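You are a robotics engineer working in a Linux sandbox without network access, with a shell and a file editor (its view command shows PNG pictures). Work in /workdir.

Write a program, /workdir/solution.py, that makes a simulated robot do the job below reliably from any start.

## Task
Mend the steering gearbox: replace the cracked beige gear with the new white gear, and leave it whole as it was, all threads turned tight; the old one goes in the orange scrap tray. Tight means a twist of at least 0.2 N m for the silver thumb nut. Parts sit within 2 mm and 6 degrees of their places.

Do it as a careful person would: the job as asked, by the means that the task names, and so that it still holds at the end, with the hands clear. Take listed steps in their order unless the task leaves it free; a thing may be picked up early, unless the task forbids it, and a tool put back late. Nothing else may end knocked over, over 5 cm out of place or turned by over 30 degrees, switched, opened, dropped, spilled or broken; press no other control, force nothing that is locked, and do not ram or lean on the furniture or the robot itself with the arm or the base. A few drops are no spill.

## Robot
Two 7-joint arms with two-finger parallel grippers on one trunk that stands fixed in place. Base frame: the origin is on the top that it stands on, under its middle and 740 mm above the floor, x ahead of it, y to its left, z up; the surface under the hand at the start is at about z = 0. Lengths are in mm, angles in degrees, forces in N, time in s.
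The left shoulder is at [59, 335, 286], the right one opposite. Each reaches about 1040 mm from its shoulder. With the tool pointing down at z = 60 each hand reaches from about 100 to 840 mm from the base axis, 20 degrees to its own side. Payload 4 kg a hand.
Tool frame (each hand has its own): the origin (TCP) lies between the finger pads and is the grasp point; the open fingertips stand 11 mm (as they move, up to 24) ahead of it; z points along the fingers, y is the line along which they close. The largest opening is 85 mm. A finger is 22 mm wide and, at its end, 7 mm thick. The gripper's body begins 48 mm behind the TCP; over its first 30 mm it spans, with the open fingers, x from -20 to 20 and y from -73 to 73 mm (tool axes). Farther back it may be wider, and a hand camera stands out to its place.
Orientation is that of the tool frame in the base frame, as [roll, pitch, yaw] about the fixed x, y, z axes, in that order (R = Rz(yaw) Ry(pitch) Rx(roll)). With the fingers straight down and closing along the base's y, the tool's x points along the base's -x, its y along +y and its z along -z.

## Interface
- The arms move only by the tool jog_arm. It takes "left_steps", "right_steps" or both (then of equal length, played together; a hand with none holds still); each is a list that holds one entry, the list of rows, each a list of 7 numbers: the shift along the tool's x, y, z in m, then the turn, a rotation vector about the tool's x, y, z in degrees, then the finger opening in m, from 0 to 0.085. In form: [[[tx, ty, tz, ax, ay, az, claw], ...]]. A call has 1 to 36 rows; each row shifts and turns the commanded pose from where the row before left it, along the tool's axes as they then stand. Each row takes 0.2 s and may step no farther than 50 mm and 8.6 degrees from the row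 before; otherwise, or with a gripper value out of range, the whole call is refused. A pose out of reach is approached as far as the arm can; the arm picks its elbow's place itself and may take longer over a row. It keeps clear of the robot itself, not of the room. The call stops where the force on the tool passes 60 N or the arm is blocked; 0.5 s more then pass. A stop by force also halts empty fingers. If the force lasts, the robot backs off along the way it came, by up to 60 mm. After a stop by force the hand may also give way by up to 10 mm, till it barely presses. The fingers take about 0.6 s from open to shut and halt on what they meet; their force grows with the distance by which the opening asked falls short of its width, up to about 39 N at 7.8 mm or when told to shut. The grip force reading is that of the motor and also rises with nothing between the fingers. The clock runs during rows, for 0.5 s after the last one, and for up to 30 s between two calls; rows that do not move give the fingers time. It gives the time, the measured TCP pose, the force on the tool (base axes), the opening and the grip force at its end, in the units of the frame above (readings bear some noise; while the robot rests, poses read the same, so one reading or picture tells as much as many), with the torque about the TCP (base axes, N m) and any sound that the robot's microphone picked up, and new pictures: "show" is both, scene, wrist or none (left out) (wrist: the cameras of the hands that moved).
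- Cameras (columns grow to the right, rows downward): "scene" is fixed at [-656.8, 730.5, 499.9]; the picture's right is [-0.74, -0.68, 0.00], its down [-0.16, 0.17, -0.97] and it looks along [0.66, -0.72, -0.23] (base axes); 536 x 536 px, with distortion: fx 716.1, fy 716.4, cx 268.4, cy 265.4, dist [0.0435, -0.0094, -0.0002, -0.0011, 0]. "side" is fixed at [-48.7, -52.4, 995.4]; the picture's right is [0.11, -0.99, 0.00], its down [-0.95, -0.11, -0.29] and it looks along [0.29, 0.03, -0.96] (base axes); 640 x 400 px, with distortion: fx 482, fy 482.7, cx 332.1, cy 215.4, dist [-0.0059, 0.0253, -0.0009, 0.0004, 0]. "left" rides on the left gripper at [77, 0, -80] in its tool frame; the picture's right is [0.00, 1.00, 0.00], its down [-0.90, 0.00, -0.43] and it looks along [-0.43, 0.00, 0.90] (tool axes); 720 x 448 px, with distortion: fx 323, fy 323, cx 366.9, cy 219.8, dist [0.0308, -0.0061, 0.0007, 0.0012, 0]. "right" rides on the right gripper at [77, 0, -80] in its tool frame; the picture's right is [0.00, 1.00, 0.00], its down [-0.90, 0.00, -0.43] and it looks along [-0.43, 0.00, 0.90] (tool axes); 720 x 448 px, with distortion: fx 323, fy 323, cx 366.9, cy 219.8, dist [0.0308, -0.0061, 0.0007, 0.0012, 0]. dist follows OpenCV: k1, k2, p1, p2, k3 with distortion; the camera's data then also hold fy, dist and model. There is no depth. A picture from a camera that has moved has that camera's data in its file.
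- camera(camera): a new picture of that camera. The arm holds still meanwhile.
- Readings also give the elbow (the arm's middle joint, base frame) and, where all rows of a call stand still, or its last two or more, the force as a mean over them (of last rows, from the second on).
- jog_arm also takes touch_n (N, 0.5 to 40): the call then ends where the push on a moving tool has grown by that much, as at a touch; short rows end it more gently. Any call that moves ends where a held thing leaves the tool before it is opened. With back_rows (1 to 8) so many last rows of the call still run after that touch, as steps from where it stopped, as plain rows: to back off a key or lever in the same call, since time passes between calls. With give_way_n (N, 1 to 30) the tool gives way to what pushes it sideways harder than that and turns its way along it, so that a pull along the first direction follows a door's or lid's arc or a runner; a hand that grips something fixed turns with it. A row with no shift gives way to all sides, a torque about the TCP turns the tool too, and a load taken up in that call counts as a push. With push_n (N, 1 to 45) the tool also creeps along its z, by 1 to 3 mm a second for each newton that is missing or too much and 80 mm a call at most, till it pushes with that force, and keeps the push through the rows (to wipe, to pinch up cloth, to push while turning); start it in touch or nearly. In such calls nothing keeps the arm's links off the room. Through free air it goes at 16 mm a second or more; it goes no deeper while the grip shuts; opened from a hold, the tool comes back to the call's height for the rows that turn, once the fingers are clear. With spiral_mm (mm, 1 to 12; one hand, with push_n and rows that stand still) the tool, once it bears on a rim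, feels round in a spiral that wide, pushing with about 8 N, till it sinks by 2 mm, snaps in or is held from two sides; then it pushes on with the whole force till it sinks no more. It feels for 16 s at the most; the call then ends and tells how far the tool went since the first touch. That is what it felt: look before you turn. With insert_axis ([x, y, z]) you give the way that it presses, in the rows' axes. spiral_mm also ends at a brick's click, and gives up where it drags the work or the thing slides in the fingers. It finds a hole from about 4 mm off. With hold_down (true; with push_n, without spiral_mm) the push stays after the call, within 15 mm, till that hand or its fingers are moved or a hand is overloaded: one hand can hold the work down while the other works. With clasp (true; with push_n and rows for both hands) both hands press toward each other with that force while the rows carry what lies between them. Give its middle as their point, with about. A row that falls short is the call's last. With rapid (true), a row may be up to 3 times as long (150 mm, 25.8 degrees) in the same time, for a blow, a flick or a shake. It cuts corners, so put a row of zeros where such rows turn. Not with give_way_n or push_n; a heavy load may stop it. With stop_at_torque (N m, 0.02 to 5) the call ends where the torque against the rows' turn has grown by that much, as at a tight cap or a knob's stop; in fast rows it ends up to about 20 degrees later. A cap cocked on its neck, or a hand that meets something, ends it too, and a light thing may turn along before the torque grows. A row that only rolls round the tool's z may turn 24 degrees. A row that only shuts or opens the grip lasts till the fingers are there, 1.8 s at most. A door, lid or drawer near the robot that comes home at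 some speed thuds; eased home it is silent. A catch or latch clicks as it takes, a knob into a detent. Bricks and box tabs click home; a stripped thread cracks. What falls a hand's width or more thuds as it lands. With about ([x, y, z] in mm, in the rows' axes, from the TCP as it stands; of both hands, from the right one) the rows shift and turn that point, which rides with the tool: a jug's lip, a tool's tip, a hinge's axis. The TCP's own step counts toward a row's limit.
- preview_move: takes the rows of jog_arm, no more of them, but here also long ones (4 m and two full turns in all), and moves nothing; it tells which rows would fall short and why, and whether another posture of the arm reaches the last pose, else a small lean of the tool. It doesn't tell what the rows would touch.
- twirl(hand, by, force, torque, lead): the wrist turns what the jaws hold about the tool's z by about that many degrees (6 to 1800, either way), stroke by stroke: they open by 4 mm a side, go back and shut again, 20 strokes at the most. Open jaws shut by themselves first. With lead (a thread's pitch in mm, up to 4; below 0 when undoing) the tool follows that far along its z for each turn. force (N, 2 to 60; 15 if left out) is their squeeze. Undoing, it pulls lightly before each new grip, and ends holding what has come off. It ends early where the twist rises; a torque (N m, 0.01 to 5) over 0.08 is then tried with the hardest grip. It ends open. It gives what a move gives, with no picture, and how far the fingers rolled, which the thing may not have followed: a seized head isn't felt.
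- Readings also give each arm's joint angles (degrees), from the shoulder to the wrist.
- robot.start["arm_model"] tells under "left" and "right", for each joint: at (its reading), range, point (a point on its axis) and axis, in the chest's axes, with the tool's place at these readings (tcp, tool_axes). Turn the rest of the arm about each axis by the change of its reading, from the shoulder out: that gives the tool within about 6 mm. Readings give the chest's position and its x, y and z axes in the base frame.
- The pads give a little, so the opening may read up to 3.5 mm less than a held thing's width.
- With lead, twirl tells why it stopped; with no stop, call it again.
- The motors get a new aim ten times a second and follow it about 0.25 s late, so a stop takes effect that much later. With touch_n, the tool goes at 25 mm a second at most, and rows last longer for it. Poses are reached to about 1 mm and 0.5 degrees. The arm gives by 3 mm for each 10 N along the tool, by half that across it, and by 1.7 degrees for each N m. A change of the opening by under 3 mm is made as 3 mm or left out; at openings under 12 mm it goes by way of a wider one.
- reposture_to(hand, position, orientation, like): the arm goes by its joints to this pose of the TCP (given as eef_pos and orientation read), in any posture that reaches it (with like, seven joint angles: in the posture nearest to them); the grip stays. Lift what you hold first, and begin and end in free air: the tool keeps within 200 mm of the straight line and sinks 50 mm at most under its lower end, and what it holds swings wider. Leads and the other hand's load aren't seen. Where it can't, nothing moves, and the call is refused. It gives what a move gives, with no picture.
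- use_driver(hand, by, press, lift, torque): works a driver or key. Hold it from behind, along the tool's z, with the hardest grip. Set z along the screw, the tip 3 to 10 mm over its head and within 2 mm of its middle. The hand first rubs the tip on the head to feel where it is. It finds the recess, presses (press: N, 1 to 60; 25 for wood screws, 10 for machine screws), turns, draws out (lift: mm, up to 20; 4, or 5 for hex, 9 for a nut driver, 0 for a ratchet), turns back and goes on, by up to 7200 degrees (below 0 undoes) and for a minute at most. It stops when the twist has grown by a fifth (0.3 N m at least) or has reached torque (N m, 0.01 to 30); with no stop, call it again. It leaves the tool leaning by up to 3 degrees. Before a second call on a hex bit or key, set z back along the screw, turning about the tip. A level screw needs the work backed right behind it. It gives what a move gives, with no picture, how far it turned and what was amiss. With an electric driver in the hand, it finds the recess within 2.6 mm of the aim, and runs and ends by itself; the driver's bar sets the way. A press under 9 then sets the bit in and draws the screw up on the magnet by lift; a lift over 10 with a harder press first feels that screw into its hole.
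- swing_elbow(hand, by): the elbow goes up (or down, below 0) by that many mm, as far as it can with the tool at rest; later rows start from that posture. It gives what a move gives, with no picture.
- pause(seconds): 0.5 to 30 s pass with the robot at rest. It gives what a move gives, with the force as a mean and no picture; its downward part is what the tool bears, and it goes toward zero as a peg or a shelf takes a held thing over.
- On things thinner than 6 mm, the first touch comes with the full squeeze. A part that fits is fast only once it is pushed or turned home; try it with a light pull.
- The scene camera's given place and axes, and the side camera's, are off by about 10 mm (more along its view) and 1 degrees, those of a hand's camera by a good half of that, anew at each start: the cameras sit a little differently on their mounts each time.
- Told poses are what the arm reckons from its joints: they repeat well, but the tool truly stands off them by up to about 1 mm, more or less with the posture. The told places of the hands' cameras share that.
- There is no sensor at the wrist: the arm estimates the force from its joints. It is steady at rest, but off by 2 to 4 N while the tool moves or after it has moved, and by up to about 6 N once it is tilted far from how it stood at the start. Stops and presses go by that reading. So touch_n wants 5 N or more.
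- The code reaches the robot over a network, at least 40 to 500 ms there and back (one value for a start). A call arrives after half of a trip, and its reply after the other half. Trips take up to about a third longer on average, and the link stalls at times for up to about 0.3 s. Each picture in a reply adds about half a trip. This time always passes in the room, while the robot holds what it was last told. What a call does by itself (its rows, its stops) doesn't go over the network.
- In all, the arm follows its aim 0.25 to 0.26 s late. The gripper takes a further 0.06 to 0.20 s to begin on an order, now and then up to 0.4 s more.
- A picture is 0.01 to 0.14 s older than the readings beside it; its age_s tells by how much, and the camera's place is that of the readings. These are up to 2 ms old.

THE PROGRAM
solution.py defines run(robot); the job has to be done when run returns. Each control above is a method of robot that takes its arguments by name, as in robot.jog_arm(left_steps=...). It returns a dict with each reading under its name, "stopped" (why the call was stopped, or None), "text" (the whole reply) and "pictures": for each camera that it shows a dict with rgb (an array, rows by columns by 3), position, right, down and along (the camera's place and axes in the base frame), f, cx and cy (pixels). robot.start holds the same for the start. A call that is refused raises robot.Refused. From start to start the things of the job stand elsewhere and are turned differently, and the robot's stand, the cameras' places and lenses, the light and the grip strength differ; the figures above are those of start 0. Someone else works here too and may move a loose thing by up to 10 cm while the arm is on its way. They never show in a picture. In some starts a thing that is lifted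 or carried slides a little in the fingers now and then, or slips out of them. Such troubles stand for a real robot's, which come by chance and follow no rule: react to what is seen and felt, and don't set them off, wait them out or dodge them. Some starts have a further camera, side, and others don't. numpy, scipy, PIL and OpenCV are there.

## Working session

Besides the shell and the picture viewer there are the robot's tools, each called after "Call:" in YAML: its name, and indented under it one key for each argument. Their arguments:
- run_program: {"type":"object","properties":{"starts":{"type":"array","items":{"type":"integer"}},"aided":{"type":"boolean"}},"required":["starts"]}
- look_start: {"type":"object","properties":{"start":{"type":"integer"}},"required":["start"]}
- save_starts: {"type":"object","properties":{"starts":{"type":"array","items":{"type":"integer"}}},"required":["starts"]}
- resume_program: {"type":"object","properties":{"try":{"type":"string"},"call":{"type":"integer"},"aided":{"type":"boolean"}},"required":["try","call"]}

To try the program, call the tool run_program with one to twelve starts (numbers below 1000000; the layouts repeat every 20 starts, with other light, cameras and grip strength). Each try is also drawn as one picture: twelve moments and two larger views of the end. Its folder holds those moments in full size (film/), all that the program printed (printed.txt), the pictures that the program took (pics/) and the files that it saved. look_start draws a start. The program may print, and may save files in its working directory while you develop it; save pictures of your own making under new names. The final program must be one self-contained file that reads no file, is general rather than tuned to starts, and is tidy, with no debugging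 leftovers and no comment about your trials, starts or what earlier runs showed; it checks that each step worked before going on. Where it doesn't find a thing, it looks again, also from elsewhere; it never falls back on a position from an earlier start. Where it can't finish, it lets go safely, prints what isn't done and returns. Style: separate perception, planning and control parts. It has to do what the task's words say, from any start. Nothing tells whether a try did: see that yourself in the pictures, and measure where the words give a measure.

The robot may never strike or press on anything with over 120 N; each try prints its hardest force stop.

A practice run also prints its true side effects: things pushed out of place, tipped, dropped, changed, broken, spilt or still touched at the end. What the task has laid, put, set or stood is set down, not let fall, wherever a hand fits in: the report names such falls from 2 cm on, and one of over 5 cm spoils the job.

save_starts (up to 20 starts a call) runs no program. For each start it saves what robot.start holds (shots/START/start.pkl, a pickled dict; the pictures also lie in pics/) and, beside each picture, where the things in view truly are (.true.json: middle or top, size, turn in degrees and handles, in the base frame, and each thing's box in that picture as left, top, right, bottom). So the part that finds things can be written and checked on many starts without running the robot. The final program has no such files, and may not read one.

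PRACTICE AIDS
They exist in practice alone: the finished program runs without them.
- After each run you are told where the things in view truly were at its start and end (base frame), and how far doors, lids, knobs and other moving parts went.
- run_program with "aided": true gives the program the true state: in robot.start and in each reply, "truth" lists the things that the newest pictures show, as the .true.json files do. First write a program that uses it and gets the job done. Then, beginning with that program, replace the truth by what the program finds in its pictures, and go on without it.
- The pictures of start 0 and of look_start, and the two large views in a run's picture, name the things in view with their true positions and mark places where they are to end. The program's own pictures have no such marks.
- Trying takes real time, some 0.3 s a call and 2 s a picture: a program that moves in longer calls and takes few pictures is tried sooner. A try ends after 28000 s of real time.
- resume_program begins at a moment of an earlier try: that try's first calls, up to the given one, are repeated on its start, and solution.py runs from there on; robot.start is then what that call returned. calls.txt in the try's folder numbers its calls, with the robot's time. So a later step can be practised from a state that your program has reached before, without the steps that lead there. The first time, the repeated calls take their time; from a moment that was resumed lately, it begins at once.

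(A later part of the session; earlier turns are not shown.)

```bash
cd /workdir && cat src/p2_planning.py
```

```text
# ======================================================================================
# Planning
# ======================================================================================

HOVER = 75.0         # how far the hand stands off a grip to look and to travel
LOW_HOVER = 45.0     # the same, over the gearbox
FINGERTIP = 23.5     # ahead of the TCP, with the fingers on a part
MAX_ROLL = 135.0     # of the hand from the bearing of its arm
BENCH_DEPTH = 430.0  # beyond the gearbox; farther back the bench has a rail
PLAY = 16.0          # of the open fingers round a tumbled part
LEANS = (0, 6, -6, 11, -11, 17, -17, 24, -24, 32, -32)


def box_distance(a, b):
    """The distance from a corner, given those from its two faces; below zero inside."""
    return np.hypot(np.maximum(a, 0), np.maximum(b, 0)) + np.minimum(np.maximum(a, b), 0)


@dataclass
class Prism:
    """An upright solid over a rectangle that is grown by the rounding."""
    middle: tuple
    half: tuple
    rounding: float
    bottom: float
    top: float
    yaw: float = 0.0

    def distance(self, points):
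        q = np.abs(turned(points[..., :2] - self.middle[:2], -self.yaw)) - self.half
        flat, z = box_distance(q[..., 0], q[..., 1]) - self.rounding, points[..., 2]
        return box_distance(flat, np.maximum(self.bottom - z, z - self.top))


@dataclass
class Shape:
    """A part at a place, upright or tumbled."""
    kind: Kind
    place: Place

    def distance(self, points):
        own, half = (points - self.place.foot) @ self.place.axes, self.kind.height / 2
        return box_distance(self.kind.distance(own[..., :2]), np.abs(own[..., 2] - half) - half)


@dataclass
class Rod:
    start: np.ndarray
    end: np.ndarray
    radius: float

    def distance(self, points):
        along, offset = self.end - self.start, points - self.start
        share = np.clip(offset @ along / (along @ along), 0, 1)
        return np.linalg.norm(offset - share[..., None] * along, axis=-1) - self.radius


class Relief:
    """Things of unknown kind, given by their heights over the cells of the map."""

    def __init__(self, heights, known):
        """What stands on or by the known solids is left out; the rest is filled and widened."""
        cells = grid(MAP_X, MAP_Y, [4]).reshape(*heights.shape, 3)
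        heights = np.where(np.min([solid.distance(cells) for solid in known], axis=0) < 22, 0, heights)
        heights = ndimage.grey_closing(heights, 3)
        heights = np.maximum(heights, ndimage.grey_dilation(heights, 5) - 60)
        levels = np.arange(0, MAP_TOP + 1, MAP_CELL)
        free = heights[..., None] <= levels
        self.field = MAP_CELL * np.where(free, ndimage.distance_transform_edt(free) - 0.5,
                                         0.5 - ndimage.distance_transform_edt(~free))

    def distance(self, points):
        cells = (points - (MAP_X[0], MAP_Y[0], 0)) / MAP_CELL
        inside = ndimage.map_coordinates(self.field, np.moveaxis(cells, -1, 0), order=1,
                                         mode="nearest")
        return np.maximum(inside, points[..., 2] - MAP_TOP)


def stand_solids():
    """The fixed parts of the robot: its mast and the columns of its arms."""
    return [Prism(MIDDLE, (0, 0), 50, 0, 85), Prism((-17.5, 0), (92.5, 30), 0, 85, 112),
            Rod(np.array([0.0, 0, 108]), np.array([-155.0, 0, 750]), 22),
            *(Prism(SHOULDER[hand], (0, 0), 50, 0, 335) for hand in HANDS)]


def rail_solids(x):
    return [Prism((x + 500, 0), (500, 2000), 0, MAP_TOP, 2000)]


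def arm_solids(hand, first_joint, elbow, pose):
    wrist = backed_off(pose, WRIST_TO_TCP)[:3]
    return [Prism(SHOULDER[hand], (26, 47), 20, 240, 335, -SIDE[hand] * first_joint),
            Rod(SHOULDER[hand] + (0, 0, 60), elbow, 52), Rod(elbow, wrist, 50),
            Rod(wrist, backed_off(pose, 60)[:3], 105)]


def gearbox_solids(gearbox, closed=True):
    """Its tabs, base and deck, and what stands on that; if closed, also the bridge and nuts."""
    columns = [(MOTOR_SHAFT, 13, 66), (INPUT_SHAFT, 28, 64), (MIDDLE_SHAFT, 28, 74),
               (OUTPUT_SHAFT, 28, 84), (OUTPUT_SHAFT, 8, HUB_TOP)]
    if closed:
        columns += [(stud, 13, NUT_TOP) for stud in STUDS]
    else:
        columns += [(INPUT_SHAFT, 13, 76), (MIDDLE_SHAFT, 13, 86),
                    *((shaft, 3, SHAFT_TOP) for shaft in (INPUT_SHAFT, MIDDLE_SHAFT)),
                    *((stud, *size) for stud in STUDS for size in ((7, 92), (3, STUD_TOP)))]
    return [*(Prism(gearbox.point(FRAME_MIDDLE), half, 1, 0, top, gearbox.yaw) for half, _, top in FRAME),
            *(Prism(gearbox.point(uv), (0, 0), radius, 0, top) for uv, radius, top in columns),
            *[Shape(BRIDGE, Place(gearbox.point(MIDDLE, 92), gearbox.yaw))] * closed]


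def hand_balls(opening):
    """Balls (x, y, z, radius) in the tool's frame that stand for the hand and its wrist."""
    half, knuckle = opening / 2, 64 + 9 * opening / WIDE_OPEN
    tip = FINGERTIP + 0.5 - 13 * (opening / WIDE_OPEN) ** 2.5
    sides = np.array([-1, 1])
    return np.vstack([
        grid((-7, 7), sides * (half + 5), np.linspace(-12, tip - 4, 4), [5]),
        grid((-8, 8), sides * (half + 17), (-17, -32), [10]),
        grid((-10, 10), np.linspace(10 - knuckle, knuckle - 10, 7), (-53, -70), [12]),
        grid((71, 84, 96), (-8, 8), (-83, -95, -107), [10]),
        grid((-50, -36), (-10, 10), (-91, -103, -114), [10]),
        grid((50, 72), (-32, -11, 11, 32), [-157], [15]),
        grid([0], [0], np.linspace(-115, -WRIST_TO_TCP, 8), [46])])


def part_balls(kind):
    """Balls in the part's own frame along its edge, at the level of its foot."""
    rims = [point + turned((radius - 4, 0), np.arange(0, 360, 30 if a == b else 90))
            for a, b, radius in kind.outline
            for point in np.linspace(a, b, 1 + int(np.hypot(*np.subtract(b, a)) / 20))]
    rims = np.vstack(rims)
    return np.column_stack([rims, np.full((len(rims), 2), 4.0)])


def carried(poses, balls):
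    """Where the middles of balls in the tool's frame are at these poses."""
    return poses[..., None, :3] + balls[:, :3] @ np.swapaxes(tool_axes(poses), -1, -2)


def lowest_point(poses, balls):
    return (carried(poses, balls)[..., 2] - balls[:, 3]).min(-1)


@dataclass
class Hold:
    """How a part hangs in a hand, and how the hand sets it down."""
    kind: Kind
    foot: np.ndarray        # in the tool's frame
    axes: np.ndarray        # of the part, in the tool's frame
    opening: float          # that lets it go
    attitude: tuple         # lean and tip of the hand that sets it down
    sure: bool = True       # the part was upright when it was gripped

    @staticmethod
    def of(kind, place, pose, opening):
        back = tool_axes(pose).T
        return Hold(kind, back @ (place.foot - pose[:3]), back @ place.axes, opening,
                    tuple(pose[4:]), place.tumbled is None)

    @property
    def is_plain(self):
        return self.sure and not any(self.attitude)

    @property
    def part_balls(self):
        balls = part_balls(self.kind)
        balls[:, :3] = self.foot + balls[:, :3] @ self.axes.T
        return balls

    @property
    def balls(self):
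        return np.vstack([hand_balls(self.opening), self.part_balls])

    def place_at(self, pose):
        axes = tool_axes(pose)
        return Place(pose[:3] + axes @ self.foot, bearing(axes @ self.axes[:, 0]))

    def poses_for(self, feet, headings):
        """Poses with these headings that stand the part on these points."""
        level = np.array([0, 0, 0, 0, *self.attitude], float)
        poses = level + np.outer(headings, TWIST)
        poses[:, :2] = (feet - tool_axes(poses) @ self.foot)[:, :2]
        poses[:, 2] = feet[..., 2] - min(lowest_point(level, self.part_balls),
                                         lowest_point(level, hand_balls(self.opening)) + 0.5)
        return poses

    def laid_flat(self):
        """The same hold, with the attitude that lets the part's middle down lowest."""
        def height(hold):
            pose = hold.poses_for(np.zeros(3), 0)[0]
            return carried(pose, hold.part_balls)[:, 2].mean() + 0.1 * np.hypot(*hold.attitude)

        angles = np.arange(-36, 37, 4)
        return min((replace(self, attitude=tuple(pair)) for pair in grid(angles, angles)), key=height)


@dataclass
class Grasp:
    hand: str
    pose: np.ndarray
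    opening: float          # of the fingers on their way
    width: float            # between them once they are shut
    slant: float = 0.0      # of their way
    cost: float = 0.0

    def before(self, distance):
        return backed_off(self.pose, distance, self.slant)

    def refitted(self, kind, place):
        """The same grasp of the part where it now stands, with the least change of heading."""
        changes = wrap(place.yaw + np.array(kind.grip_turns) - self.pose[3]) if kind.grip_turns else [0]
        heading = self.pose[3] + min(changes, key=abs)
        return replace(self, pose=grip_poses(kind, place, [heading], self.pose[4])[0])


def grip_poses(kind, place, headings, lean):
    """Poses that grip an upright part. A leaning pad has a low corner, which stays as high
    as a level pad's edge and comes near the part's middle."""
    touch = np.array([-np.clip(0.3 * lean, -6, 6), 0, FINGERTIP])
    height = kind.grip_height - FINGERTIP + (11 - abs(touch[0])) * abs(np.sin(np.radians(lean)))
    poses = grid(*place.point((kind.grip_at, 0), height)[:, None], headings, [lean], [0])
    poses[:, :3] -= tool_axes(poses) @ touch
    return poses


def pinches(kind, place):
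    """Ways to pinch a plate however it lies, across a stroke of its outline or by its faces,
    as (width, poses, costs)."""
    for a, b, radius in kind.outline:
        length = np.hypot(*np.subtract(b, a))
        along = np.subtract(b, a) / length
        middles = np.array([place.point(uv, kind.height / 2)
                            for uv in np.linspace(a - 6 * along, b + 6 * along, 1 + int(length / 8))])
        levers = np.linalg.norm((middles - place.point((kind.grip_at, 0)))[:, :2], axis=-1)
        across = np.append(turned(along, 90), 0)
        for width, line, depths, bother in ((2 * radius, across, (2.7, 6, 11), 0),
                                            (kind.height, (0, 0, 1), (-4, 1, 6), 10)):
            number, sign, swing, depth = grid(range(len(middles)), (1, -1), np.arange(-36, 37, 12), depths).T
            y = np.outer(sign, place.axes @ line)
            down = y * y[:, 2:] - (0, 0, 1) + 1e-6
            z = Rotation.from_rotvec(y * swing[:, None], degrees=True).apply(
                down / np.linalg.norm(down, axis=-1, keepdims=True))
            x = np.cross(y, z)
            ahead = depth - 11 * np.abs(x @ place.axes[:, 2]) - FINGERTIP
            poses = pose_of(middles[number.astype(int)] + z * ahead[:, None], np.stack([x, y, z], -1))
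            slope = np.degrees(np.arccos(np.clip(-z[:, 2], -1, 1)))
            fit = (slope < 50) & (lowest_point(poses, hand_balls(width)) > -0.5)
            for side in (1, -1):
                pad = grid((-9, 0, 9), [side * (width / 2 - 1)], FINGERTIP - np.array([1.5, 5, 9]))
                fit &= Shape(kind, place).distance(carried(poses, pad)).min(-1) < 0
            costs = bother + 0.15 * levers[number.astype(int)] + 0.3 * slope + 0.7 * (depths[-1] - depth)
            yield width, poses[fit], costs[fit]


def hover_over(foot):
    """How far over a place a part is carried: no higher than it takes to clear the studs."""
    return np.clip(STUD_TOP + 25 - foot[2], LOW_HOVER, HOVER)


def arm_bearing(hand, poses):
    return bearing(backed_off(poses, WRIST_TO_TCP)[..., :3] - SHOULDER[hand])


def unwound(hand, poses):
    """The same poses, with their headings within half a turn of the arm's bearing."""
    poses, middle = np.array(poses, float), arm_bearing(hand, poses)
    poses[..., 3] = middle + wrap(poses[..., 3] - middle)
    return poses


def reach_margin(hand, poses, max_roll=MAX_ROLL):
    """Roughly how many mm the poses lie inside what the arm reaches with its elbow up."""
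    arm = backed_off(poses, WRIST_TO_TCP)[..., :3] - SHOULDER[hand]
    span, radial = np.linalg.norm(arm, axis=-1), np.hypot(arm[..., 0], arm[..., 1])
    corner = np.clip((FOREARM ** 2 + span ** 2 - UPPER_ARM ** 2) / (2 * FOREARM * span), -1, 1)
    slope = np.arctan2(arm[..., 2], radial) - np.arccos(corner)
    forearm = np.concatenate([arm[..., :2] * (np.cos(slope) / radial)[..., None],
                              np.sin(slope)[..., None]], -1)
    bend = np.degrees(np.arccos(np.clip((forearm * tool_axes(poses)[..., 2]).sum(-1), -1, 1)))
    roll = np.abs(wrap(poses[..., 3] - bearing(arm)))
    return np.minimum.reduce([span - 255, 715 - span, radial - 140, 2 * (112 - bend),
                              2 * (max_roll - roll), 2 * (140 - np.abs(bearing(arm)))])


def stepped(path, shift, turn):
    """The poses along a path of straight legs, at most that far apart, less the first."""
    steps = []
    for a, b in zip(path, path[1:]):
        count = max(np.linalg.norm((b - a)[:3]) / shift, np.abs((b - a)[3:]).sum() / turn)
        steps.extend(np.linspace(a, b, 1 + int(np.ceil(count)))[1:])
    return np.array(steps or path[-1:])


def ways_between(hand, a, b):
    """Straight and round the arm's column; the hand turns evenly against its arm."""
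    ends = np.array([a, b])
    count = 2 + int(np.linalg.norm((b - a)[:3]) / 70)
    spokes = ends[:, :2] - SHOULDER[hand][:2]
    straight, round_about = np.linspace(a, b, count), np.linspace(a, b, count)
    round_about[:, :2] = SHOULDER[hand][:2] + turned(
        np.outer(np.linspace(*np.hypot(*spokes.T), count), (1, 0)), np.linspace(*bearing(spokes), count))
    rolls = np.linspace(*(ends[:, 3] - arm_bearing(hand, ends)), count)
    for way in (straight, round_about):
        way[1:-1, 3] = (arm_bearing(hand, way) + rolls)[1:-1]
    return straight, round_about


def crossings(hand, a, b):
    """Ways from a to b, direct or by points ahead, turning on the way, after it or before it."""
    ways = list(ways_between(hand, a, b))
    for ahead in grid((260, 390), (0, 250, -250)):
        via = upright((*ahead, max(a[2], b[2])), 0)
        via[3] = arm_bearing(hand, via) + np.mean([end[3] - arm_bearing(hand, end) for end in (a, b)])
        ways += [np.vstack([first, second[1:]]) for first in ways_between(hand, a, via)
                 for second in ways_between(hand, via, b)]
    for way in ways:
        yield way
        for kept in (a, b):
            yield np.vstack([a, np.column_stack([way[:, :3], np.tile(kept[3:], (len(way), 1))]), b])


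def ready_pose(hand):
    return upright((430, 480 * SIDE[hand], 380), 0)


def lookouts(hand):
    """Poses from which the hand's camera sees its side of the bench."""
    return [ready_pose(hand), upright((430, 130 * SIDE[hand], 380), 0), upright((290, 60 * SIDE[hand], 330), 0)]


def back_lookouts(gearbox):
    """Poses from which a camera looks down the front of what stands behind the gearbox."""
    return [upright(gearbox.foot + (250, y, 325), 0) for y in (110, -110)]


def rest_pose(hand, work):
    """Out to the hand's own side, with its arm pointing away from the work."""
    away = SIDE[hand] * bearing(SHOULDER[hand] - work)
    angle = SIDE[hand] * np.clip(away % 360, 60, 112)
    return upright((*(SHOULDER[hand][:2] + turned((420, 0), angle)), 335), angle)


def plain_posture(hand, pose):
    """The joint angles that reach an upright pose with the elbow straight up."""
    arm = backed_off(pose, WRIST_TO_TCP)[:3] - SHOULDER[hand]
    span, towards = np.linalg.norm(arm), bearing(arm)
    shoulder = np.degrees(np.arccos(arm[2] / span) - np.arccos(
        (UPPER_ARM ** 2 + span ** 2 - FOREARM ** 2) / (2 * UPPER_ARM * span)))
    elbow = np.degrees(np.arccos((span ** 2 - UPPER_ARM ** 2 - FOREARM ** 2) / (2 * UPPER_ARM * FOREARM)))
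    return [-SIDE[hand] * towards, shoulder, 0, elbow, 0, 180 - shoulder - elbow,
            -SIDE[hand] * (pose[3] - towards)]


class Planner:
    """Chooses poses and paths that a hand reaches and that keep it clear of the solids."""

    def __init__(self):
        everywhere = Prism(MIDDLE, (2000, 2000), 0, 0, MAP_TOP)
        self.solids = {"stand": stand_solids(), "rail": rail_solids(580), "unknown": [everywhere]}
        self.failures = []      # points where a move has not worked out

    @contextmanager
    def attempt(self, pose):
        """Notes a pose as a failure if what is done there ends in trouble."""
        self.failures.append(pose[:3])
        yield
        self.failures.pop()

    def shunning(self, poses, reach):
        """Costs for coming near the points where a move has not worked out."""
        return sum(40 * np.maximum(0, 1 - np.linalg.norm(poses[:, :3] - point, axis=-1) / reach)
                   for point in self.failures)

    def distance(self, points, without=()):
        nearest = np.full(points.shape[:-1], np.inf)
        for name, solids in self.solids.items():
            for solid in solids if name not in without else ():
                nearest = np.minimum(nearest, solid.distance(points))
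        return nearest

    def clearance(self, hand, poses, balls, without=()):
        return (self.distance(carried(poses, balls), (hand, *without)) - balls[:, 3]).min(-1)

    def best(self, hand, poses, costs, balls, without=(), approach=0.0, slant=0.0,
             least=3.0, ample=25.0):
        """The cheapest pose that is free, and so is the approach to it, as (cost, pose)."""
        ways = np.stack([backed_off(poses, distance, slant)
                         for distance in np.linspace(0, approach, 1 + int(approach / 15))])
        margin = reach_margin(hand, ways).min(0)
        costs = costs + 0.3 * np.maximum(0, 40 - margin)
        order = [i for i in np.argsort(costs) if margin[i] >= 0 and np.isfinite(costs[i])]
        found = None
        for first in range(0, min(len(order), 1200), 30):
            some = order[first:first + 30]
            if found and found[0] <= costs[some[0]]:
                break
            room = self.clearance(hand, ways[:, some], balls, without).min(0)
            total = np.where(room >= least, costs[some] + 2 * np.maximum(0, ample - room), np.inf)
            if total.min() < (found[0] if found else np.inf):
                found = total.min(), unwound(hand, poses[some[total.argmin()]])
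        return found

    def route(self, hand, start, goal, balls):
        """Legs up, across and down, the lowest and plainest with room to spare; or None."""
        ends = np.array([start, unwound(hand, goal)])
        room_at_ends = self.clearance(hand, ends, balls)
        reach = min(0.0, reach_margin(hand, ends, MAX_ROLL + 15).min() - 1)
        least_lack, fallback = np.inf, None
        for z in np.arange(ends[:, 2].min(), 430, 45):
            up, down = at_height(ends, np.maximum(ends[:, 2], z))
            for across in crossings(hand, up, down):
                legs = [[ends[0], up], across, [down, ends[1]]]
                poses = stepped(np.vstack(legs), 20, 10)
                if reach_margin(hand, poses, MAX_ROLL + 15).min() < reach:
                    continue
                away = np.linalg.norm(poses[:, None, :2] - ends[:, :2], axis=-1)
                wanted = np.minimum(20, (room_at_ends - 2 + 0.15 * away).min(1))
                room = self.clearance(hand, poses, balls)
                lack = (wanted - room).max()
                if lack <= 0:
                    return legs
                if lack < least_lack and room.min() >= min(3, room_at_ends.min() - 2):
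                    least_lack, fallback = lack, legs
        return fallback

    def viewpoint(self, hand, target, z, balls, heading, insist=0.02, askance=0.0, lean=0.0):
        """A pose at this height, with about this heading, that sees the target about that
        far to one side, as (cost, pose)."""
        spread = np.linspace(-0.9, 0.9, 19) * (z + 80 - target[2])
        poses = grid(target[0] + spread, target[1] + spread, [z], heading + np.arange(0, 360, 20), [lean], [0])
        seen = np.einsum("ni,nij->nj", target - poses[:, :3], tool_axes(poses)) - CAMERA_IN_TOOL
        inward = np.degrees(np.arctan2(-seen[:, 0], seen[:, 2]))
        aside = np.degrees(np.arctan2(seen[:, 1], seen[:, 2]))
        costs = np.abs(inward - 17) + np.abs(aside - askance) + insist * np.abs(wrap(poses[:, 3] - heading))
        costs[(inward < 5) | (inward > 40) | (np.abs(aside) > 30)] = np.inf
        return self.best(hand, poses, costs, balls, least=12)

    def grasp(self, hand, part, place, leans, heading, without=(), axis=None):
        """The best grasp of a part that stands there, with the hand along the axis if given."""
        kind, options = part.kind, []
        headings = place.yaw + np.array(kind.grip_turns or np.arange(0, 360, 10.0))
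        if axis is not None:
            headings = headings[np.abs(wrap(headings - axis, 180)) < 15]
        for lean, slant in sorted(grid(leans, (0, 15, -15)).tolist(), key=lambda o: np.abs(o).sum()):
            awkward = abs(lean) + abs(slant)
            if any(option.cost <= awkward for option in options):
                break
            every = unwound(hand, grip_poses(kind, place, headings, lean))
            for poses in [every] if kind.is_round else every[:, None]:
                costs = (awkward + 0.04 * np.abs(poses[:, 3] - heading)
                         + 0.04 * np.abs(poses[:, 3] - arm_bearing(hand, poses)))
                balls = Hold.of(kind, place, poses[0], kind.opening).balls
                found = self.best(hand, poses, costs, balls, (part.name, *without), HOVER, slant)
                if found:
                    options.append(Grasp(hand, found[1], kind.opening, kind.width, slant, found[0]))
        return min(options, key=lambda option: option.cost, default=None)

    def pinch(self, hand, part):
        """The best grasp of a plate, however it lies. The hand feels its way there, so it may
        enter the margin that the map leaves round unknown things."""
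        options, (unknown,) = [], self.solids["unknown"]
        for width, poses, costs in pinches(part.kind, part.place):
            balls = hand_balls(width + PLAY)
            ways = np.stack([backed_off(poses, distance) for distance in np.linspace(0, HOVER, 4)])
            room = (unknown.distance(carried(ways, balls)) - balls[:, 3]).min((0, 2))
            costs += (np.where(room > -MAP_CELL, 4 * np.maximum(0, 5 - room), np.inf) + self.shunning(poses, 50)
                      + 0.04 * np.abs(wrap(poses[:, 3] - arm_bearing(hand, poses))))
            found = self.best(hand, poses, costs, balls, ["unknown"], HOVER, least=1.5, ample=8)
            if found:
                options.append(Grasp(hand, found[1], width + PLAY, width, cost=found[0]))
        return min(options, key=lambda option: option.cost, default=None)

    def sweep(self, hand, point):
        """The widest range of headings that the hand can turn through over a nut."""
        middle = bearing(point - SHOULDER[hand])
        poses = grid(*point[:, None], middle + np.arange(1 - MAX_ROLL, MAX_ROLL, 4), [0], [0])
        free = np.ones(len(poses), bool)
        for rise in (0, 8):
            raised = backed_off(poses, rise)
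            free &= reach_margin(hand, raised) >= 0
            free &= self.clearance(hand, raised, hand_balls(NUT.opening), ["gearbox"]) >= 6
        runs, count = ndimage.label(free)
        if not count:
            return None
        headings = poses[runs == 1 + np.bincount(runs)[1:].argmax(), 3]
        return (headings[0], headings[-1]) if headings[-1] - headings[0] >= 60 else None

    def parking(self, hand, hold, pose, taker=None, gap=24):
        """A pose near this one that stands the held part on free mat, where the taker's
        hand can pick it up. What both hands reach is kept for handing over."""
        kind = hold.kind
        feet = grid(np.arange(120, 620, 20), np.arange(-700, 701, 20), [0])
        narrowest = max(radius for _, _, radius in kind.outline)
        feet = feet[self.distance(feet + (0, 0, 5), HANDS) >= narrowest + gap]
        grips = np.pad(feet + (0, 0, kind.grip_height), ((0, 0), (0, 3)))
        reaches = {h: np.minimum(*(reach_margin(h, backed_off(grips, d), 360) for d in (0, HOVER)))
                   for h in HANDS}
        reach = reaches[taker or hand]
        cramped = np.maximum(0, 80 - reach) + np.maximum(0, 110 - self.distance(feet + (0, 0, 105), HANDS))
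        if not taker:
            cramped += 70 * (np.minimum(*reaches.values()) > 20)
        headings = np.arange(0, 360, 15.0)
        feet, cramped = (np.repeat(values[reach >= 15], len(headings), 0) for values in (feet, cramped))
        poses = unwound(hand, hold.poses_for(feet, np.resize(headings, len(feet))))
        costs = (0.3 * cramped + self.shunning(poses, 150)
                 + 0.06 * np.linalg.norm(poses[:, :2] - pose[:2], axis=1)
                 + 0.03 * np.abs(poses[:, 3] - pose[3])
                 + 0.06 * np.abs(poses[:, 3] - arm_bearing(hand, poses)))
        usable = reach_margin(hand, poses) >= 20
        if len(kind.grip_turns) == 1:
            yaws = poses[:, 3] + hold.place_at(hold.poses_for(np.zeros(3), 0)[0]).yaw
            rolls = wrap(yaws + kind.grip_turns[0] - bearing(feet - SHOULDER[taker or hand]))
            usable &= np.abs(rolls) < MAX_ROLL - 30
        usable[usable] = self.clearance(hand, poses[usable], hold.part_balls[::3], HANDS) >= gap
        found = self.best(hand, poses[usable], costs[usable], hold.balls, approach=HOVER, least=0.6 * gap, ample=35)
        if not found and gap > 12:
            return self.parking(hand, hold, pose, taker, gap / 2)
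        return found and found[1]

    def into_tray(self, hand, hold, tray, heading):
        """The best pose that stands the held part in the tray, if need be a little tilted; or None."""
        slack = np.divide(TRAY_SIZE, 2) - hold.kind.radius - 14
        spots = grid(*(np.linspace(-s, s, 5) for s in slack), np.arange(0, 360, 15))
        feet = np.array([tray.point(uv, TRAY_FLOOR) for uv in spots[:, :2]])
        options = []
        for tilt in (0, 7, -7, 14, -14):
            if any(cost <= 2 * abs(tilt) for cost, _ in options):
                break
            tilted = replace(hold, attitude=(hold.attitude[0] + tilt, 0))
            poses = unwound(hand, tilted.poses_for(feet, spots[:, 2]))
            costs = 0.4 * np.hypot(spots[:, 0], spots[:, 1]) + 2 * abs(tilt) + 0.04 * np.abs(poses[:, 3] - heading)
            options += filter(None, [self.best(hand, poses, costs, hold.balls, ["tray"], HOVER)])
        return min(options, key=lambda option: option[0], default=(0, None))[1]

    def onto_seat(self, hand, part, hold, gearbox, heading):
        """The pose that seats the held gear or bridge; a gear's wheel then meshes."""
        seat = part.seat(gearbox)
        turns = np.arange(WHEEL_TEETH) * 360 / WHEEL_TEETH if part.kind.teeth else np.zeros(1)
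        headings = seat.yaw - hold.place_at(upright((0, 0, 0), 0)).yaw + turns
        poses = unwound(hand, hold.poses_for(seat.foot, headings))
        askew = np.abs(wrap(headings - gearbox.yaw, 180))
        costs = np.where(askew < 15, 0.3 * askew + 0.04 * np.abs(poses[:, 3] - heading), np.inf)
        found = self.best(hand, poses, costs, hand_balls(part.kind.opening), ["gearbox"], HOVER)
        return found and found[1]
```

```bash
cd /workdir && cat src/p1_perception.py
```

```text
# ======================================================================================
# Perception
# ======================================================================================

MAP_CELL, MAP_TOP = 10.0, 280.0
MAP_X, MAP_Y = np.arange(-250, 751, MAP_CELL), np.arange(-800, 801, MAP_CELL)

# Greenness and warmth (log ratios of the channels), each less that of the mat.
COLOURS = {"mat": (0.0, 0.0), "white": (-0.21, 0.06), "beige": (-0.15, 0.47),
           "blue": (-0.32, -0.72), "red": (-0.62, 1.32), "orange": (-0.21, 1.2)}
NUT_TOP, HUB_TOP = 116.0, 110.0
LANDMARKS = (*((stud, NUT_TOP, NUT.marks[0][1]) for stud in STUDS),
             (OUTPUT_SHAFT, HUB_TOP, OUTPUT_GEAR.marks[0][1]))


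def colour_labels(rgb):
    """For each pixel the number of its nearest colour in COLOURS, or -1 where it is dark."""
    red, green, blue = np.moveaxis(np.log(cv2.GaussianBlur(rgb, (0, 0), 0.8) + 6), -1, 0)
    traits = np.stack([green - (red + blue) / 2, red - blue, (red + blue) / 2], -1)
    mat = (traits[..., 0] > 0.12) & (green > red + 0.05) & (green > 3.5)
    traits -= np.median(traits[mat], axis=0) if mat.mean() > 0.02 else (0.22, 0.0, 4.55)
    misfit = [(2.5 * (traits[..., 0] - g)) ** 2 + (traits[..., 1] - w) ** 2
              for g, w in COLOURS.values()]
    labels = np.argmin(misfit, axis=0)
    floor = np.where(labels == list(COLOURS).index("white"), -0.4, -1.1)
    return np.where(traits[..., 2] > floor, labels, -1)


class Mount:
    """How a camera sits off its given place: a shift and a turn in its own axes."""

    def __init__(self):
        self.error = np.zeros(6)


class View:
    """A picture, and the camera that took it."""

    def __init__(self, picture, mount, offset=0.0):
        self.picture, self.mount = picture, mount
        self.rgb = picture["rgb"].astype(np.float32)
        self.labels = colour_labels(self.rgb)
        self.given_place = np.array(picture["position"], float) - offset
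        self.given_axes = Rotation.from_matrix(
            np.transpose([picture["right"], picture["down"], picture["along"]])).as_matrix()

    def camera(self, error=None):
        error = self.mount.error if error is None else error
        return (self.given_place + self.given_axes @ error[:3],
                self.given_axes @ Rotation.from_rotvec(error[3:], degrees=True).as_matrix())

    def project(self, points, error=None):
        place, axes = self.camera(error)
        q = (points - place) @ axes
        x, y = (np.clip(q[..., i] / np.maximum(q[..., 2], 1e-3), -1.6, 1.6) for i in (0, 1))
        k1, k2, p1, p2, k3 = self.picture["dist"]
        r = x * x + y * y
        grow = 1 + r * (k1 + r * (k2 + r * k3))
        x, y = (x * grow + 2 * p1 * x * y + p2 * (r + 2 * x * x),
                y * grow + 2 * p2 * x * y + p1 * (r + 2 * y * y))
        return np.stack([self.picture["f"] * x + self.picture["cx"],
                         self.picture["fy"] * y + self.picture["cy"]], -1)

    def point_at(self, pixel, z):
        """Roughly where the ray through a pixel meets the height z."""
        place, axes = self.camera()
        flat = np.subtract(pixel, (self.picture["cx"], self.picture["cy"])) / self.picture["f"]
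        ray = axes @ np.append(flat / (1 + self.picture["dist"][0] * flat @ flat), 1)
        return place + ray * (z - place[2]) / min(ray[2], -0.05)

    def shows(self, point, border=8):
        pixel = self.project(point)
        return np.all((pixel > border) & (pixel < np.subtract(self.rgb.shape[1::-1], border)), -1)

    def pixel_size(self, point):
        place, axes = self.camera()
        return max((point - place) @ axes[:, 2], 30.0) / self.picture["f"]

    def slope_to(self, point):
        """How far from straight down the camera looks at a point."""
        sight = self.camera()[0] - point
        return np.degrees(np.arctan2(np.hypot(*sight[:2]), sight[2]))

    def mask(self, colour):
        return (self.labels == list(COLOURS).index(colour)).astype(np.float32)

    def sample(self, image, points):
        """The image's values at a table of points; zero outside the picture."""
        return cv2.remap(image, self.project(points).astype(np.float32), None, cv2.INTER_CUBIC)

    def level(self, image, middle, cells, cell):
        """The image laid on the level plane through a point, that many cells to each side."""
        return self.sample(image, middle + level_offsets(cells, cell))


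def level_offsets(cells, cell):
    steps = np.arange(-cells, cells + 1) * cell
    return grid(steps, steps, [0]).reshape(len(steps), len(steps), 3)


def correlate(image, kernel):
    return cv2.matchTemplate(image.astype(np.float32), kernel.astype(np.float32), cv2.TM_CCORR)


def peak(scores, middle, cell):
    """The point with the best score, finer than a cell, and that score."""
    index = np.unravel_index(scores.argmax(), scores.shape)
    fine = np.array(index, float)
    for axis, line in enumerate((scores[:, index[1]], scores[index[0]])):
        if 0 < index[axis] < len(line) - 1:
            a, b, c = line[index[axis] - 1:index[axis] + 2]
            fine[axis] += (a - c) / (2 * (a + c - 2 * b) - 1e-9)
    return middle + np.append((fine - len(scores) // 2) * cell, 0), scores[index]


def circle_scores(view, middle, radii, cells, cell):
    """For the points of a level square: how well edges follow circles round each, up to 1."""
    pixel = view.pixel_size(middle)
    rim = int((max(radii) + 1.5) / cell) + 1
    image = view.level(view.rgb, middle, cells + rim, cell)
    image = cv2.GaussianBlur(image, (0, 0), max(0.5, 0.5 * pixel / cell))
    dx, dy = (cv2.Sobel(image, cv2.CV_32F, *order) * pixel / cell / 8 for order in ((0, 1), (1, 0)))
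    edges = ((dx + 1j * dy) ** 2).sum(-1)
    strength = np.sqrt(np.abs(edges)) + 1e-3
    edges /= strength * (strength + 12)
    offsets = level_offsets(rim, cell)
    distance, angle = np.linalg.norm(offsets, axis=-1), np.radians(2 * bearing(offsets))
    rings = [np.exp(-((distance - radius) / max(0.3, 0.7 * cell)) ** 2) for radius in radii]
    kernel = np.mean([ring / ring.sum() for ring in rings], axis=0)
    return correlate(edges.real, kernel * np.cos(angle)) + correlate(edges.imag, kernel * np.sin(angle))


def find_circle(view, near, radii, reach):
    """The middle of level, concentric circles near a point, and how clear they are."""
    cell = max(0.2, 0.35 * view.pixel_size(near))
    return peak(circle_scores(view, near, radii, int(reach / cell), cell), near, cell)


def match_gearbox(view):
    """Finds the three nuts round a red hub, as (score, place); the place's height takes up
    what the camera is off along its view."""
    cell, reach, span = 1.5, 18, 84
    count, _, stats, middles = cv2.connectedComponentsWithStats(view.mask("red").astype(np.uint8))
    blobs = 1 + np.argsort(-stats[1:, cv2.CC_STAT_AREA])[:5]
    yaws = np.arange(0, 360, 1.5)
    spots = [*STUDS, MIDDLE, INPUT_SHAFT, OUTPUT_SHAFT]
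    shifts = span + np.rint(turned(np.subtract(spots, OUTPUT_SHAFT), yaws[:, None]) / cell).astype(int)
    best = (0.0, None)
    for blob in blobs[stats[blobs, cv2.CC_STAT_AREA] >= 25]:
        for off in np.arange(-28, 29, 7):
            hub = view.point_at(middles[blob], NUT_TOP + off)
            if view.slope_to(hub) > 55:
                continue
            nuts = ndimage.maximum_filter(circle_scores(view, hub, (12.2,), span + reach, cell), 2)
            white, red = (0.25 * cv2.blur(view.level(view.mask(c), hub, span + reach, cell), (9, 9))
                          for c in ("white", "red"))
            size = 2 * reach + 1
            scores = sum(np.lib.stride_tricks.sliding_window_view(layer, (size, size))[tuple(shifts[:, i].T)]
                         for i, layer in enumerate((nuts, nuts, nuts, white, white, 2 * red))) / 4
            yaw = scores.max(axis=(1, 2)).argmax()
            found, score = peak(scores[yaw], hub, cell)
            if score > best[0]:
                foot = Place(found, yaws[yaw]).point(np.negative(OUTPUT_SHAFT), -NUT_TOP)
                best = (score, Place(foot, yaws[yaw]))
    return best


def calibrate(views, rough):
    """Fits a hand camera's mount and the gearbox's place to pictures of the whole gearbox.
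    Gives that place, or None where the pictures do not settle it."""
    mount = views[0].mount

    def landmark(values, number):
        uv, height, _ = LANDMARKS[number]
        return Place(np.append(values[6:8], 0), values[8]).point(uv, height)

    def misfit(values, sightings):
        errors = [view.project(landmark(values, n), values[:6]) - pixel for view, n, pixel in sightings]
        return np.concatenate([*errors, 0.3 * values[:6] / (8, 8, 15, 1, 1, 1)])

    sightings = []
    for view in views:
        score, place = match_gearbox(view)
        if (score > 0.35 and np.hypot(*(place.foot - rough.foot)[:2]) < 50
                and abs(wrap(place.yaw - rough.yaw)) < 15):
            sightings += [(view, n, view.project(place.point(stud, NUT_TOP))) for n, stud in enumerate(STUDS)]
    values = np.array([*mount.error, *rough.foot[:2], rough.yaw])
    for tolerance, reach in ((2.0, 5.0), (0.5, 2.0), (0.4, None)):
        if len({view for view, _, _ in sightings}) < 3:
            return None
        fit = optimize.least_squares(misfit, values, args=(sightings,), loss="soft_l1", f_scale=tolerance)
        values = fit.x
        mount.error = values[:6]
        if reach:
            circles = [(view, n, *find_circle(view, landmark(values, n), radii, reach))
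                       for view in views for n, (_, _, radii) in enumerate(LANDMARKS)
                       if view.shows(landmark(values, n), 25)]
            sightings = [(view, n, view.project(point)) for view, n, point, score in circles if score > 0.35]
    if (np.hypot(*fit.fun[:-6].reshape(-1, 2).T) < 1.5).sum() < 9:
        return None
    return Place(np.append(values[6:8], 0), values[8])


def spot_part(view, kind, near, reach):
    """Patches with a thing's colour and outline that lie on the mat, as (score, place)."""
    cell = 1.5 if kind.is_round else 2.5
    rim, cells = int((kind.radius + 14) / cell), int(reach / cell)
    face = np.array([*near[:2], kind.outline_height])
    ground = view.mask("mat") + (kind is not TRAY) * view.mask(TRAY.colour)
    own, mat = (view.level(mask, face, cells + rim, cell) for mask in (view.mask(kind.colour), ground))
    yaws = np.zeros(1) if kind.is_round else np.arange(0, 360, 4.0)
    scores = []
    for yaw in yaws:
        gap = kind.distance(turned(level_offsets(rim, cell)[..., :2], -yaw))
        inside, around = (m / m.sum() for m in (gap < -2, (gap > 3) & (gap < 12)))
        scores.append(correlate(own, inside - around) * np.minimum(1, 0.3 + correlate(mat, around)))
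    best_yaw, scores = np.argmax(scores, axis=0), np.max(scores, axis=0)
    tops = np.argwhere((scores > 0.25) & (scores == ndimage.maximum_filter(scores, 15)))
    spots = [(scores[i, j], Place(np.append(face[:2] + (np.array([i, j]) - cells) * cell, 0),
                                  yaws[best_yaw[i, j]])) for i, j in tops]
    return sorted(spots, key=lambda spot: -spot[0])[:6]


def measure_part(view, kind, guess, reach):
    """A part's exact place near a guess, from the circles on its top, as (score, place)."""
    if kind.is_round:
        top, score = find_circle(view, guess.point(MIDDLE, kind.height), kind.marks[0][1], reach)
        return score, Place(top - (0, 0, kind.height), guess.yaw)
    cell, swing, turns = 0.3, 40, np.arange(-6, 6.1, 0.15)
    cells = int(reach / cell)
    scores = []
    for uv, radii in kind.marks:
        mark = guess.point(uv, kind.height)
        if view.shows(mark, 15):
            shifts = turned(uv, guess.yaw + turns) - turned(uv, guess.yaw)
            windows = np.lib.stride_tricks.sliding_window_view(
                circle_scores(view, mark, radii, cells + swing, cell), (2 * cells + 1,) * 2)
            scores.append(windows[tuple(swing + np.rint(shifts / cell).astype(int).T)])
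    if len(scores) < 2:
        return 0.0, guess
    scores = np.sum(scores, axis=0) / max(3, len(scores))
    turn = scores.max(axis=(1, 2)).argmax()
    foot, score = peak(scores[turn], guess.foot, cell)
    return score, Place(foot, guess.yaw + turns[turn])


def ring_colours(view, foot, radius, height, angles):
    spokes = turned(np.outer(radius + np.linspace(-0.8, 0.8, 5), (1, 0))[:, None], angles)
    return view.sample(view.rgb, foot + np.insert(spokes, 2, height, axis=-1)).mean(0)


def teeth_phase(view, foot, ring):
    """The bearing of one tooth in a ring, and how plainly the ring shows, up to 1."""
    number, radius, height = ring
    angles = np.arange(0, 360, 0.75)
    tint = np.median(ring_colours(view, foot, 19, 8, angles), axis=0)
    if ring is WHEEL:
        tint -= 0.8 * np.median(ring_colours(view, foot, 31, 8, angles), axis=0)
    shade = ring_colours(view, foot, radius, height, angles) @ tint
    shade -= ndimage.uniform_filter1d(shade, round(len(angles) / number), mode="wrap")
    wave = np.mean(shade * np.exp(1j * np.radians(number * angles)))
    return np.degrees(np.angle(wave)) / number, np.sqrt(2) * abs(wave) / (shade.std() + 1e-6)


def gear_yaw(view, kind, place):
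    """A gear's yaw by its teeth, and how plainly its wheel shows."""
    tooth, plainness = teeth_phase(view, place.foot, WHEEL)
    gaps = tooth + (np.arange(WHEEL_TEETH) + 0.5) * 360 / WHEEL_TEETH
    misfit = 0.002 * np.abs(wrap(gaps - place.yaw))
    if PINION in kind.teeth:
        misfit += np.abs(wrap(gaps - teeth_phase(view, place.foot, PINION)[0], 360 / PINION_TEETH))
    return wrap(gaps[misfit.argmin()]), plainness


def check_seat(view, kind, seat):
    """The place of a part that shows on its seat, with a gear's yaw as it is seen; or None."""
    if kind.teeth:
        yaw, plainness = gear_yaw(view, kind, seat)
        return Place(seat.foot, yaw) if plainness > 0.35 else None
    score, seen = measure_part(view, kind, seat, 4)
    return seat if score > 0.2 and np.linalg.norm(seen.foot - seat.foot) < 2 else None


def recognise(view, kind, near, reach, others=()):
    """The place of a thing that stands plainly on the mat near a point, away from the
    places of others like it, or None."""
    found = []
    for likeness, place in spot_part(view, kind, near, reach):
        if any(np.hypot(*(place.foot - other.foot)[:2]) < 12 for other in others):
            continue
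        if not kind.marks:
            sure = likeness > 0.7 and all(view.shows(place.point(end, kind.height), 45)
                                          for stroke in kind.outline for end in stroke[:2])
        else:
            score, place = measure_part(view, kind, place, 5)
            sure = score > 0.45
        if sure and kind.teeth:
            place.yaw, plainness = gear_yaw(view, kind, place)
            sure = plainness > 0.35
        if sure:
            found.append(place)
    return min(found, key=lambda place: np.hypot(*(place.foot - near)[:2]), default=None)


def lies_in_tray(view, kind, place):
    """Tells whether the tray's colour, and no mat, shows all round a part."""
    ring = np.array([[place.point(uv, TRAY_FLOOR) for uv in turned((kind.radius + 5, 0), np.arange(0, 360, 5))]])
    tray, mat = (view.sample(view.mask(colour), ring).mean() for colour in (TRAY.colour, "mat"))
    return tray > 0.4 and mat < 0.1


def likely_spots(views, kind):
    """Points on the mat where pictures show something like a thing, the likeliest first."""
    spots = [spot for view in views
             for spot in spot_part(view, kind, view.camera()[0], min(550, 1.3 * view.camera()[0][2]))]
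    points = np.array([place.foot for _, place in spots]).reshape(-1, 3)
    weights = np.array([score for score, _ in spots]) ** 3
    together = np.linalg.norm(points[:, None] - points, axis=-1) < 25 + kind.radius / 2
    votes, chosen = together @ weights, []
    for i in np.argsort(-votes - weights):
        if not together[i, chosen].any():
            chosen.append(i)
    return list(points[chosen])


def heights_over_mat(views):
    """A map of how high things may stand: up to where some line of sight reaches the mat."""
    cells = grid(MAP_X, MAP_Y, [0])
    heights = np.zeros(len(cells))
    standing = np.arange(len(cells))
    mats = [cv2.erode(view.mask("mat"), np.ones((3, 3))) for view in views]
    for z in np.arange(0, MAP_TOP, MAP_CELL):
        for view, mat in zip(views, mats):
            if len(standing):
                standing = standing[view.sample(mat, cells[standing][None] + (0, 0, z))[0] < 0.5]
        heights[standing] = z + MAP_CELL
    return heights.reshape(len(MAP_X), len(MAP_Y))
```

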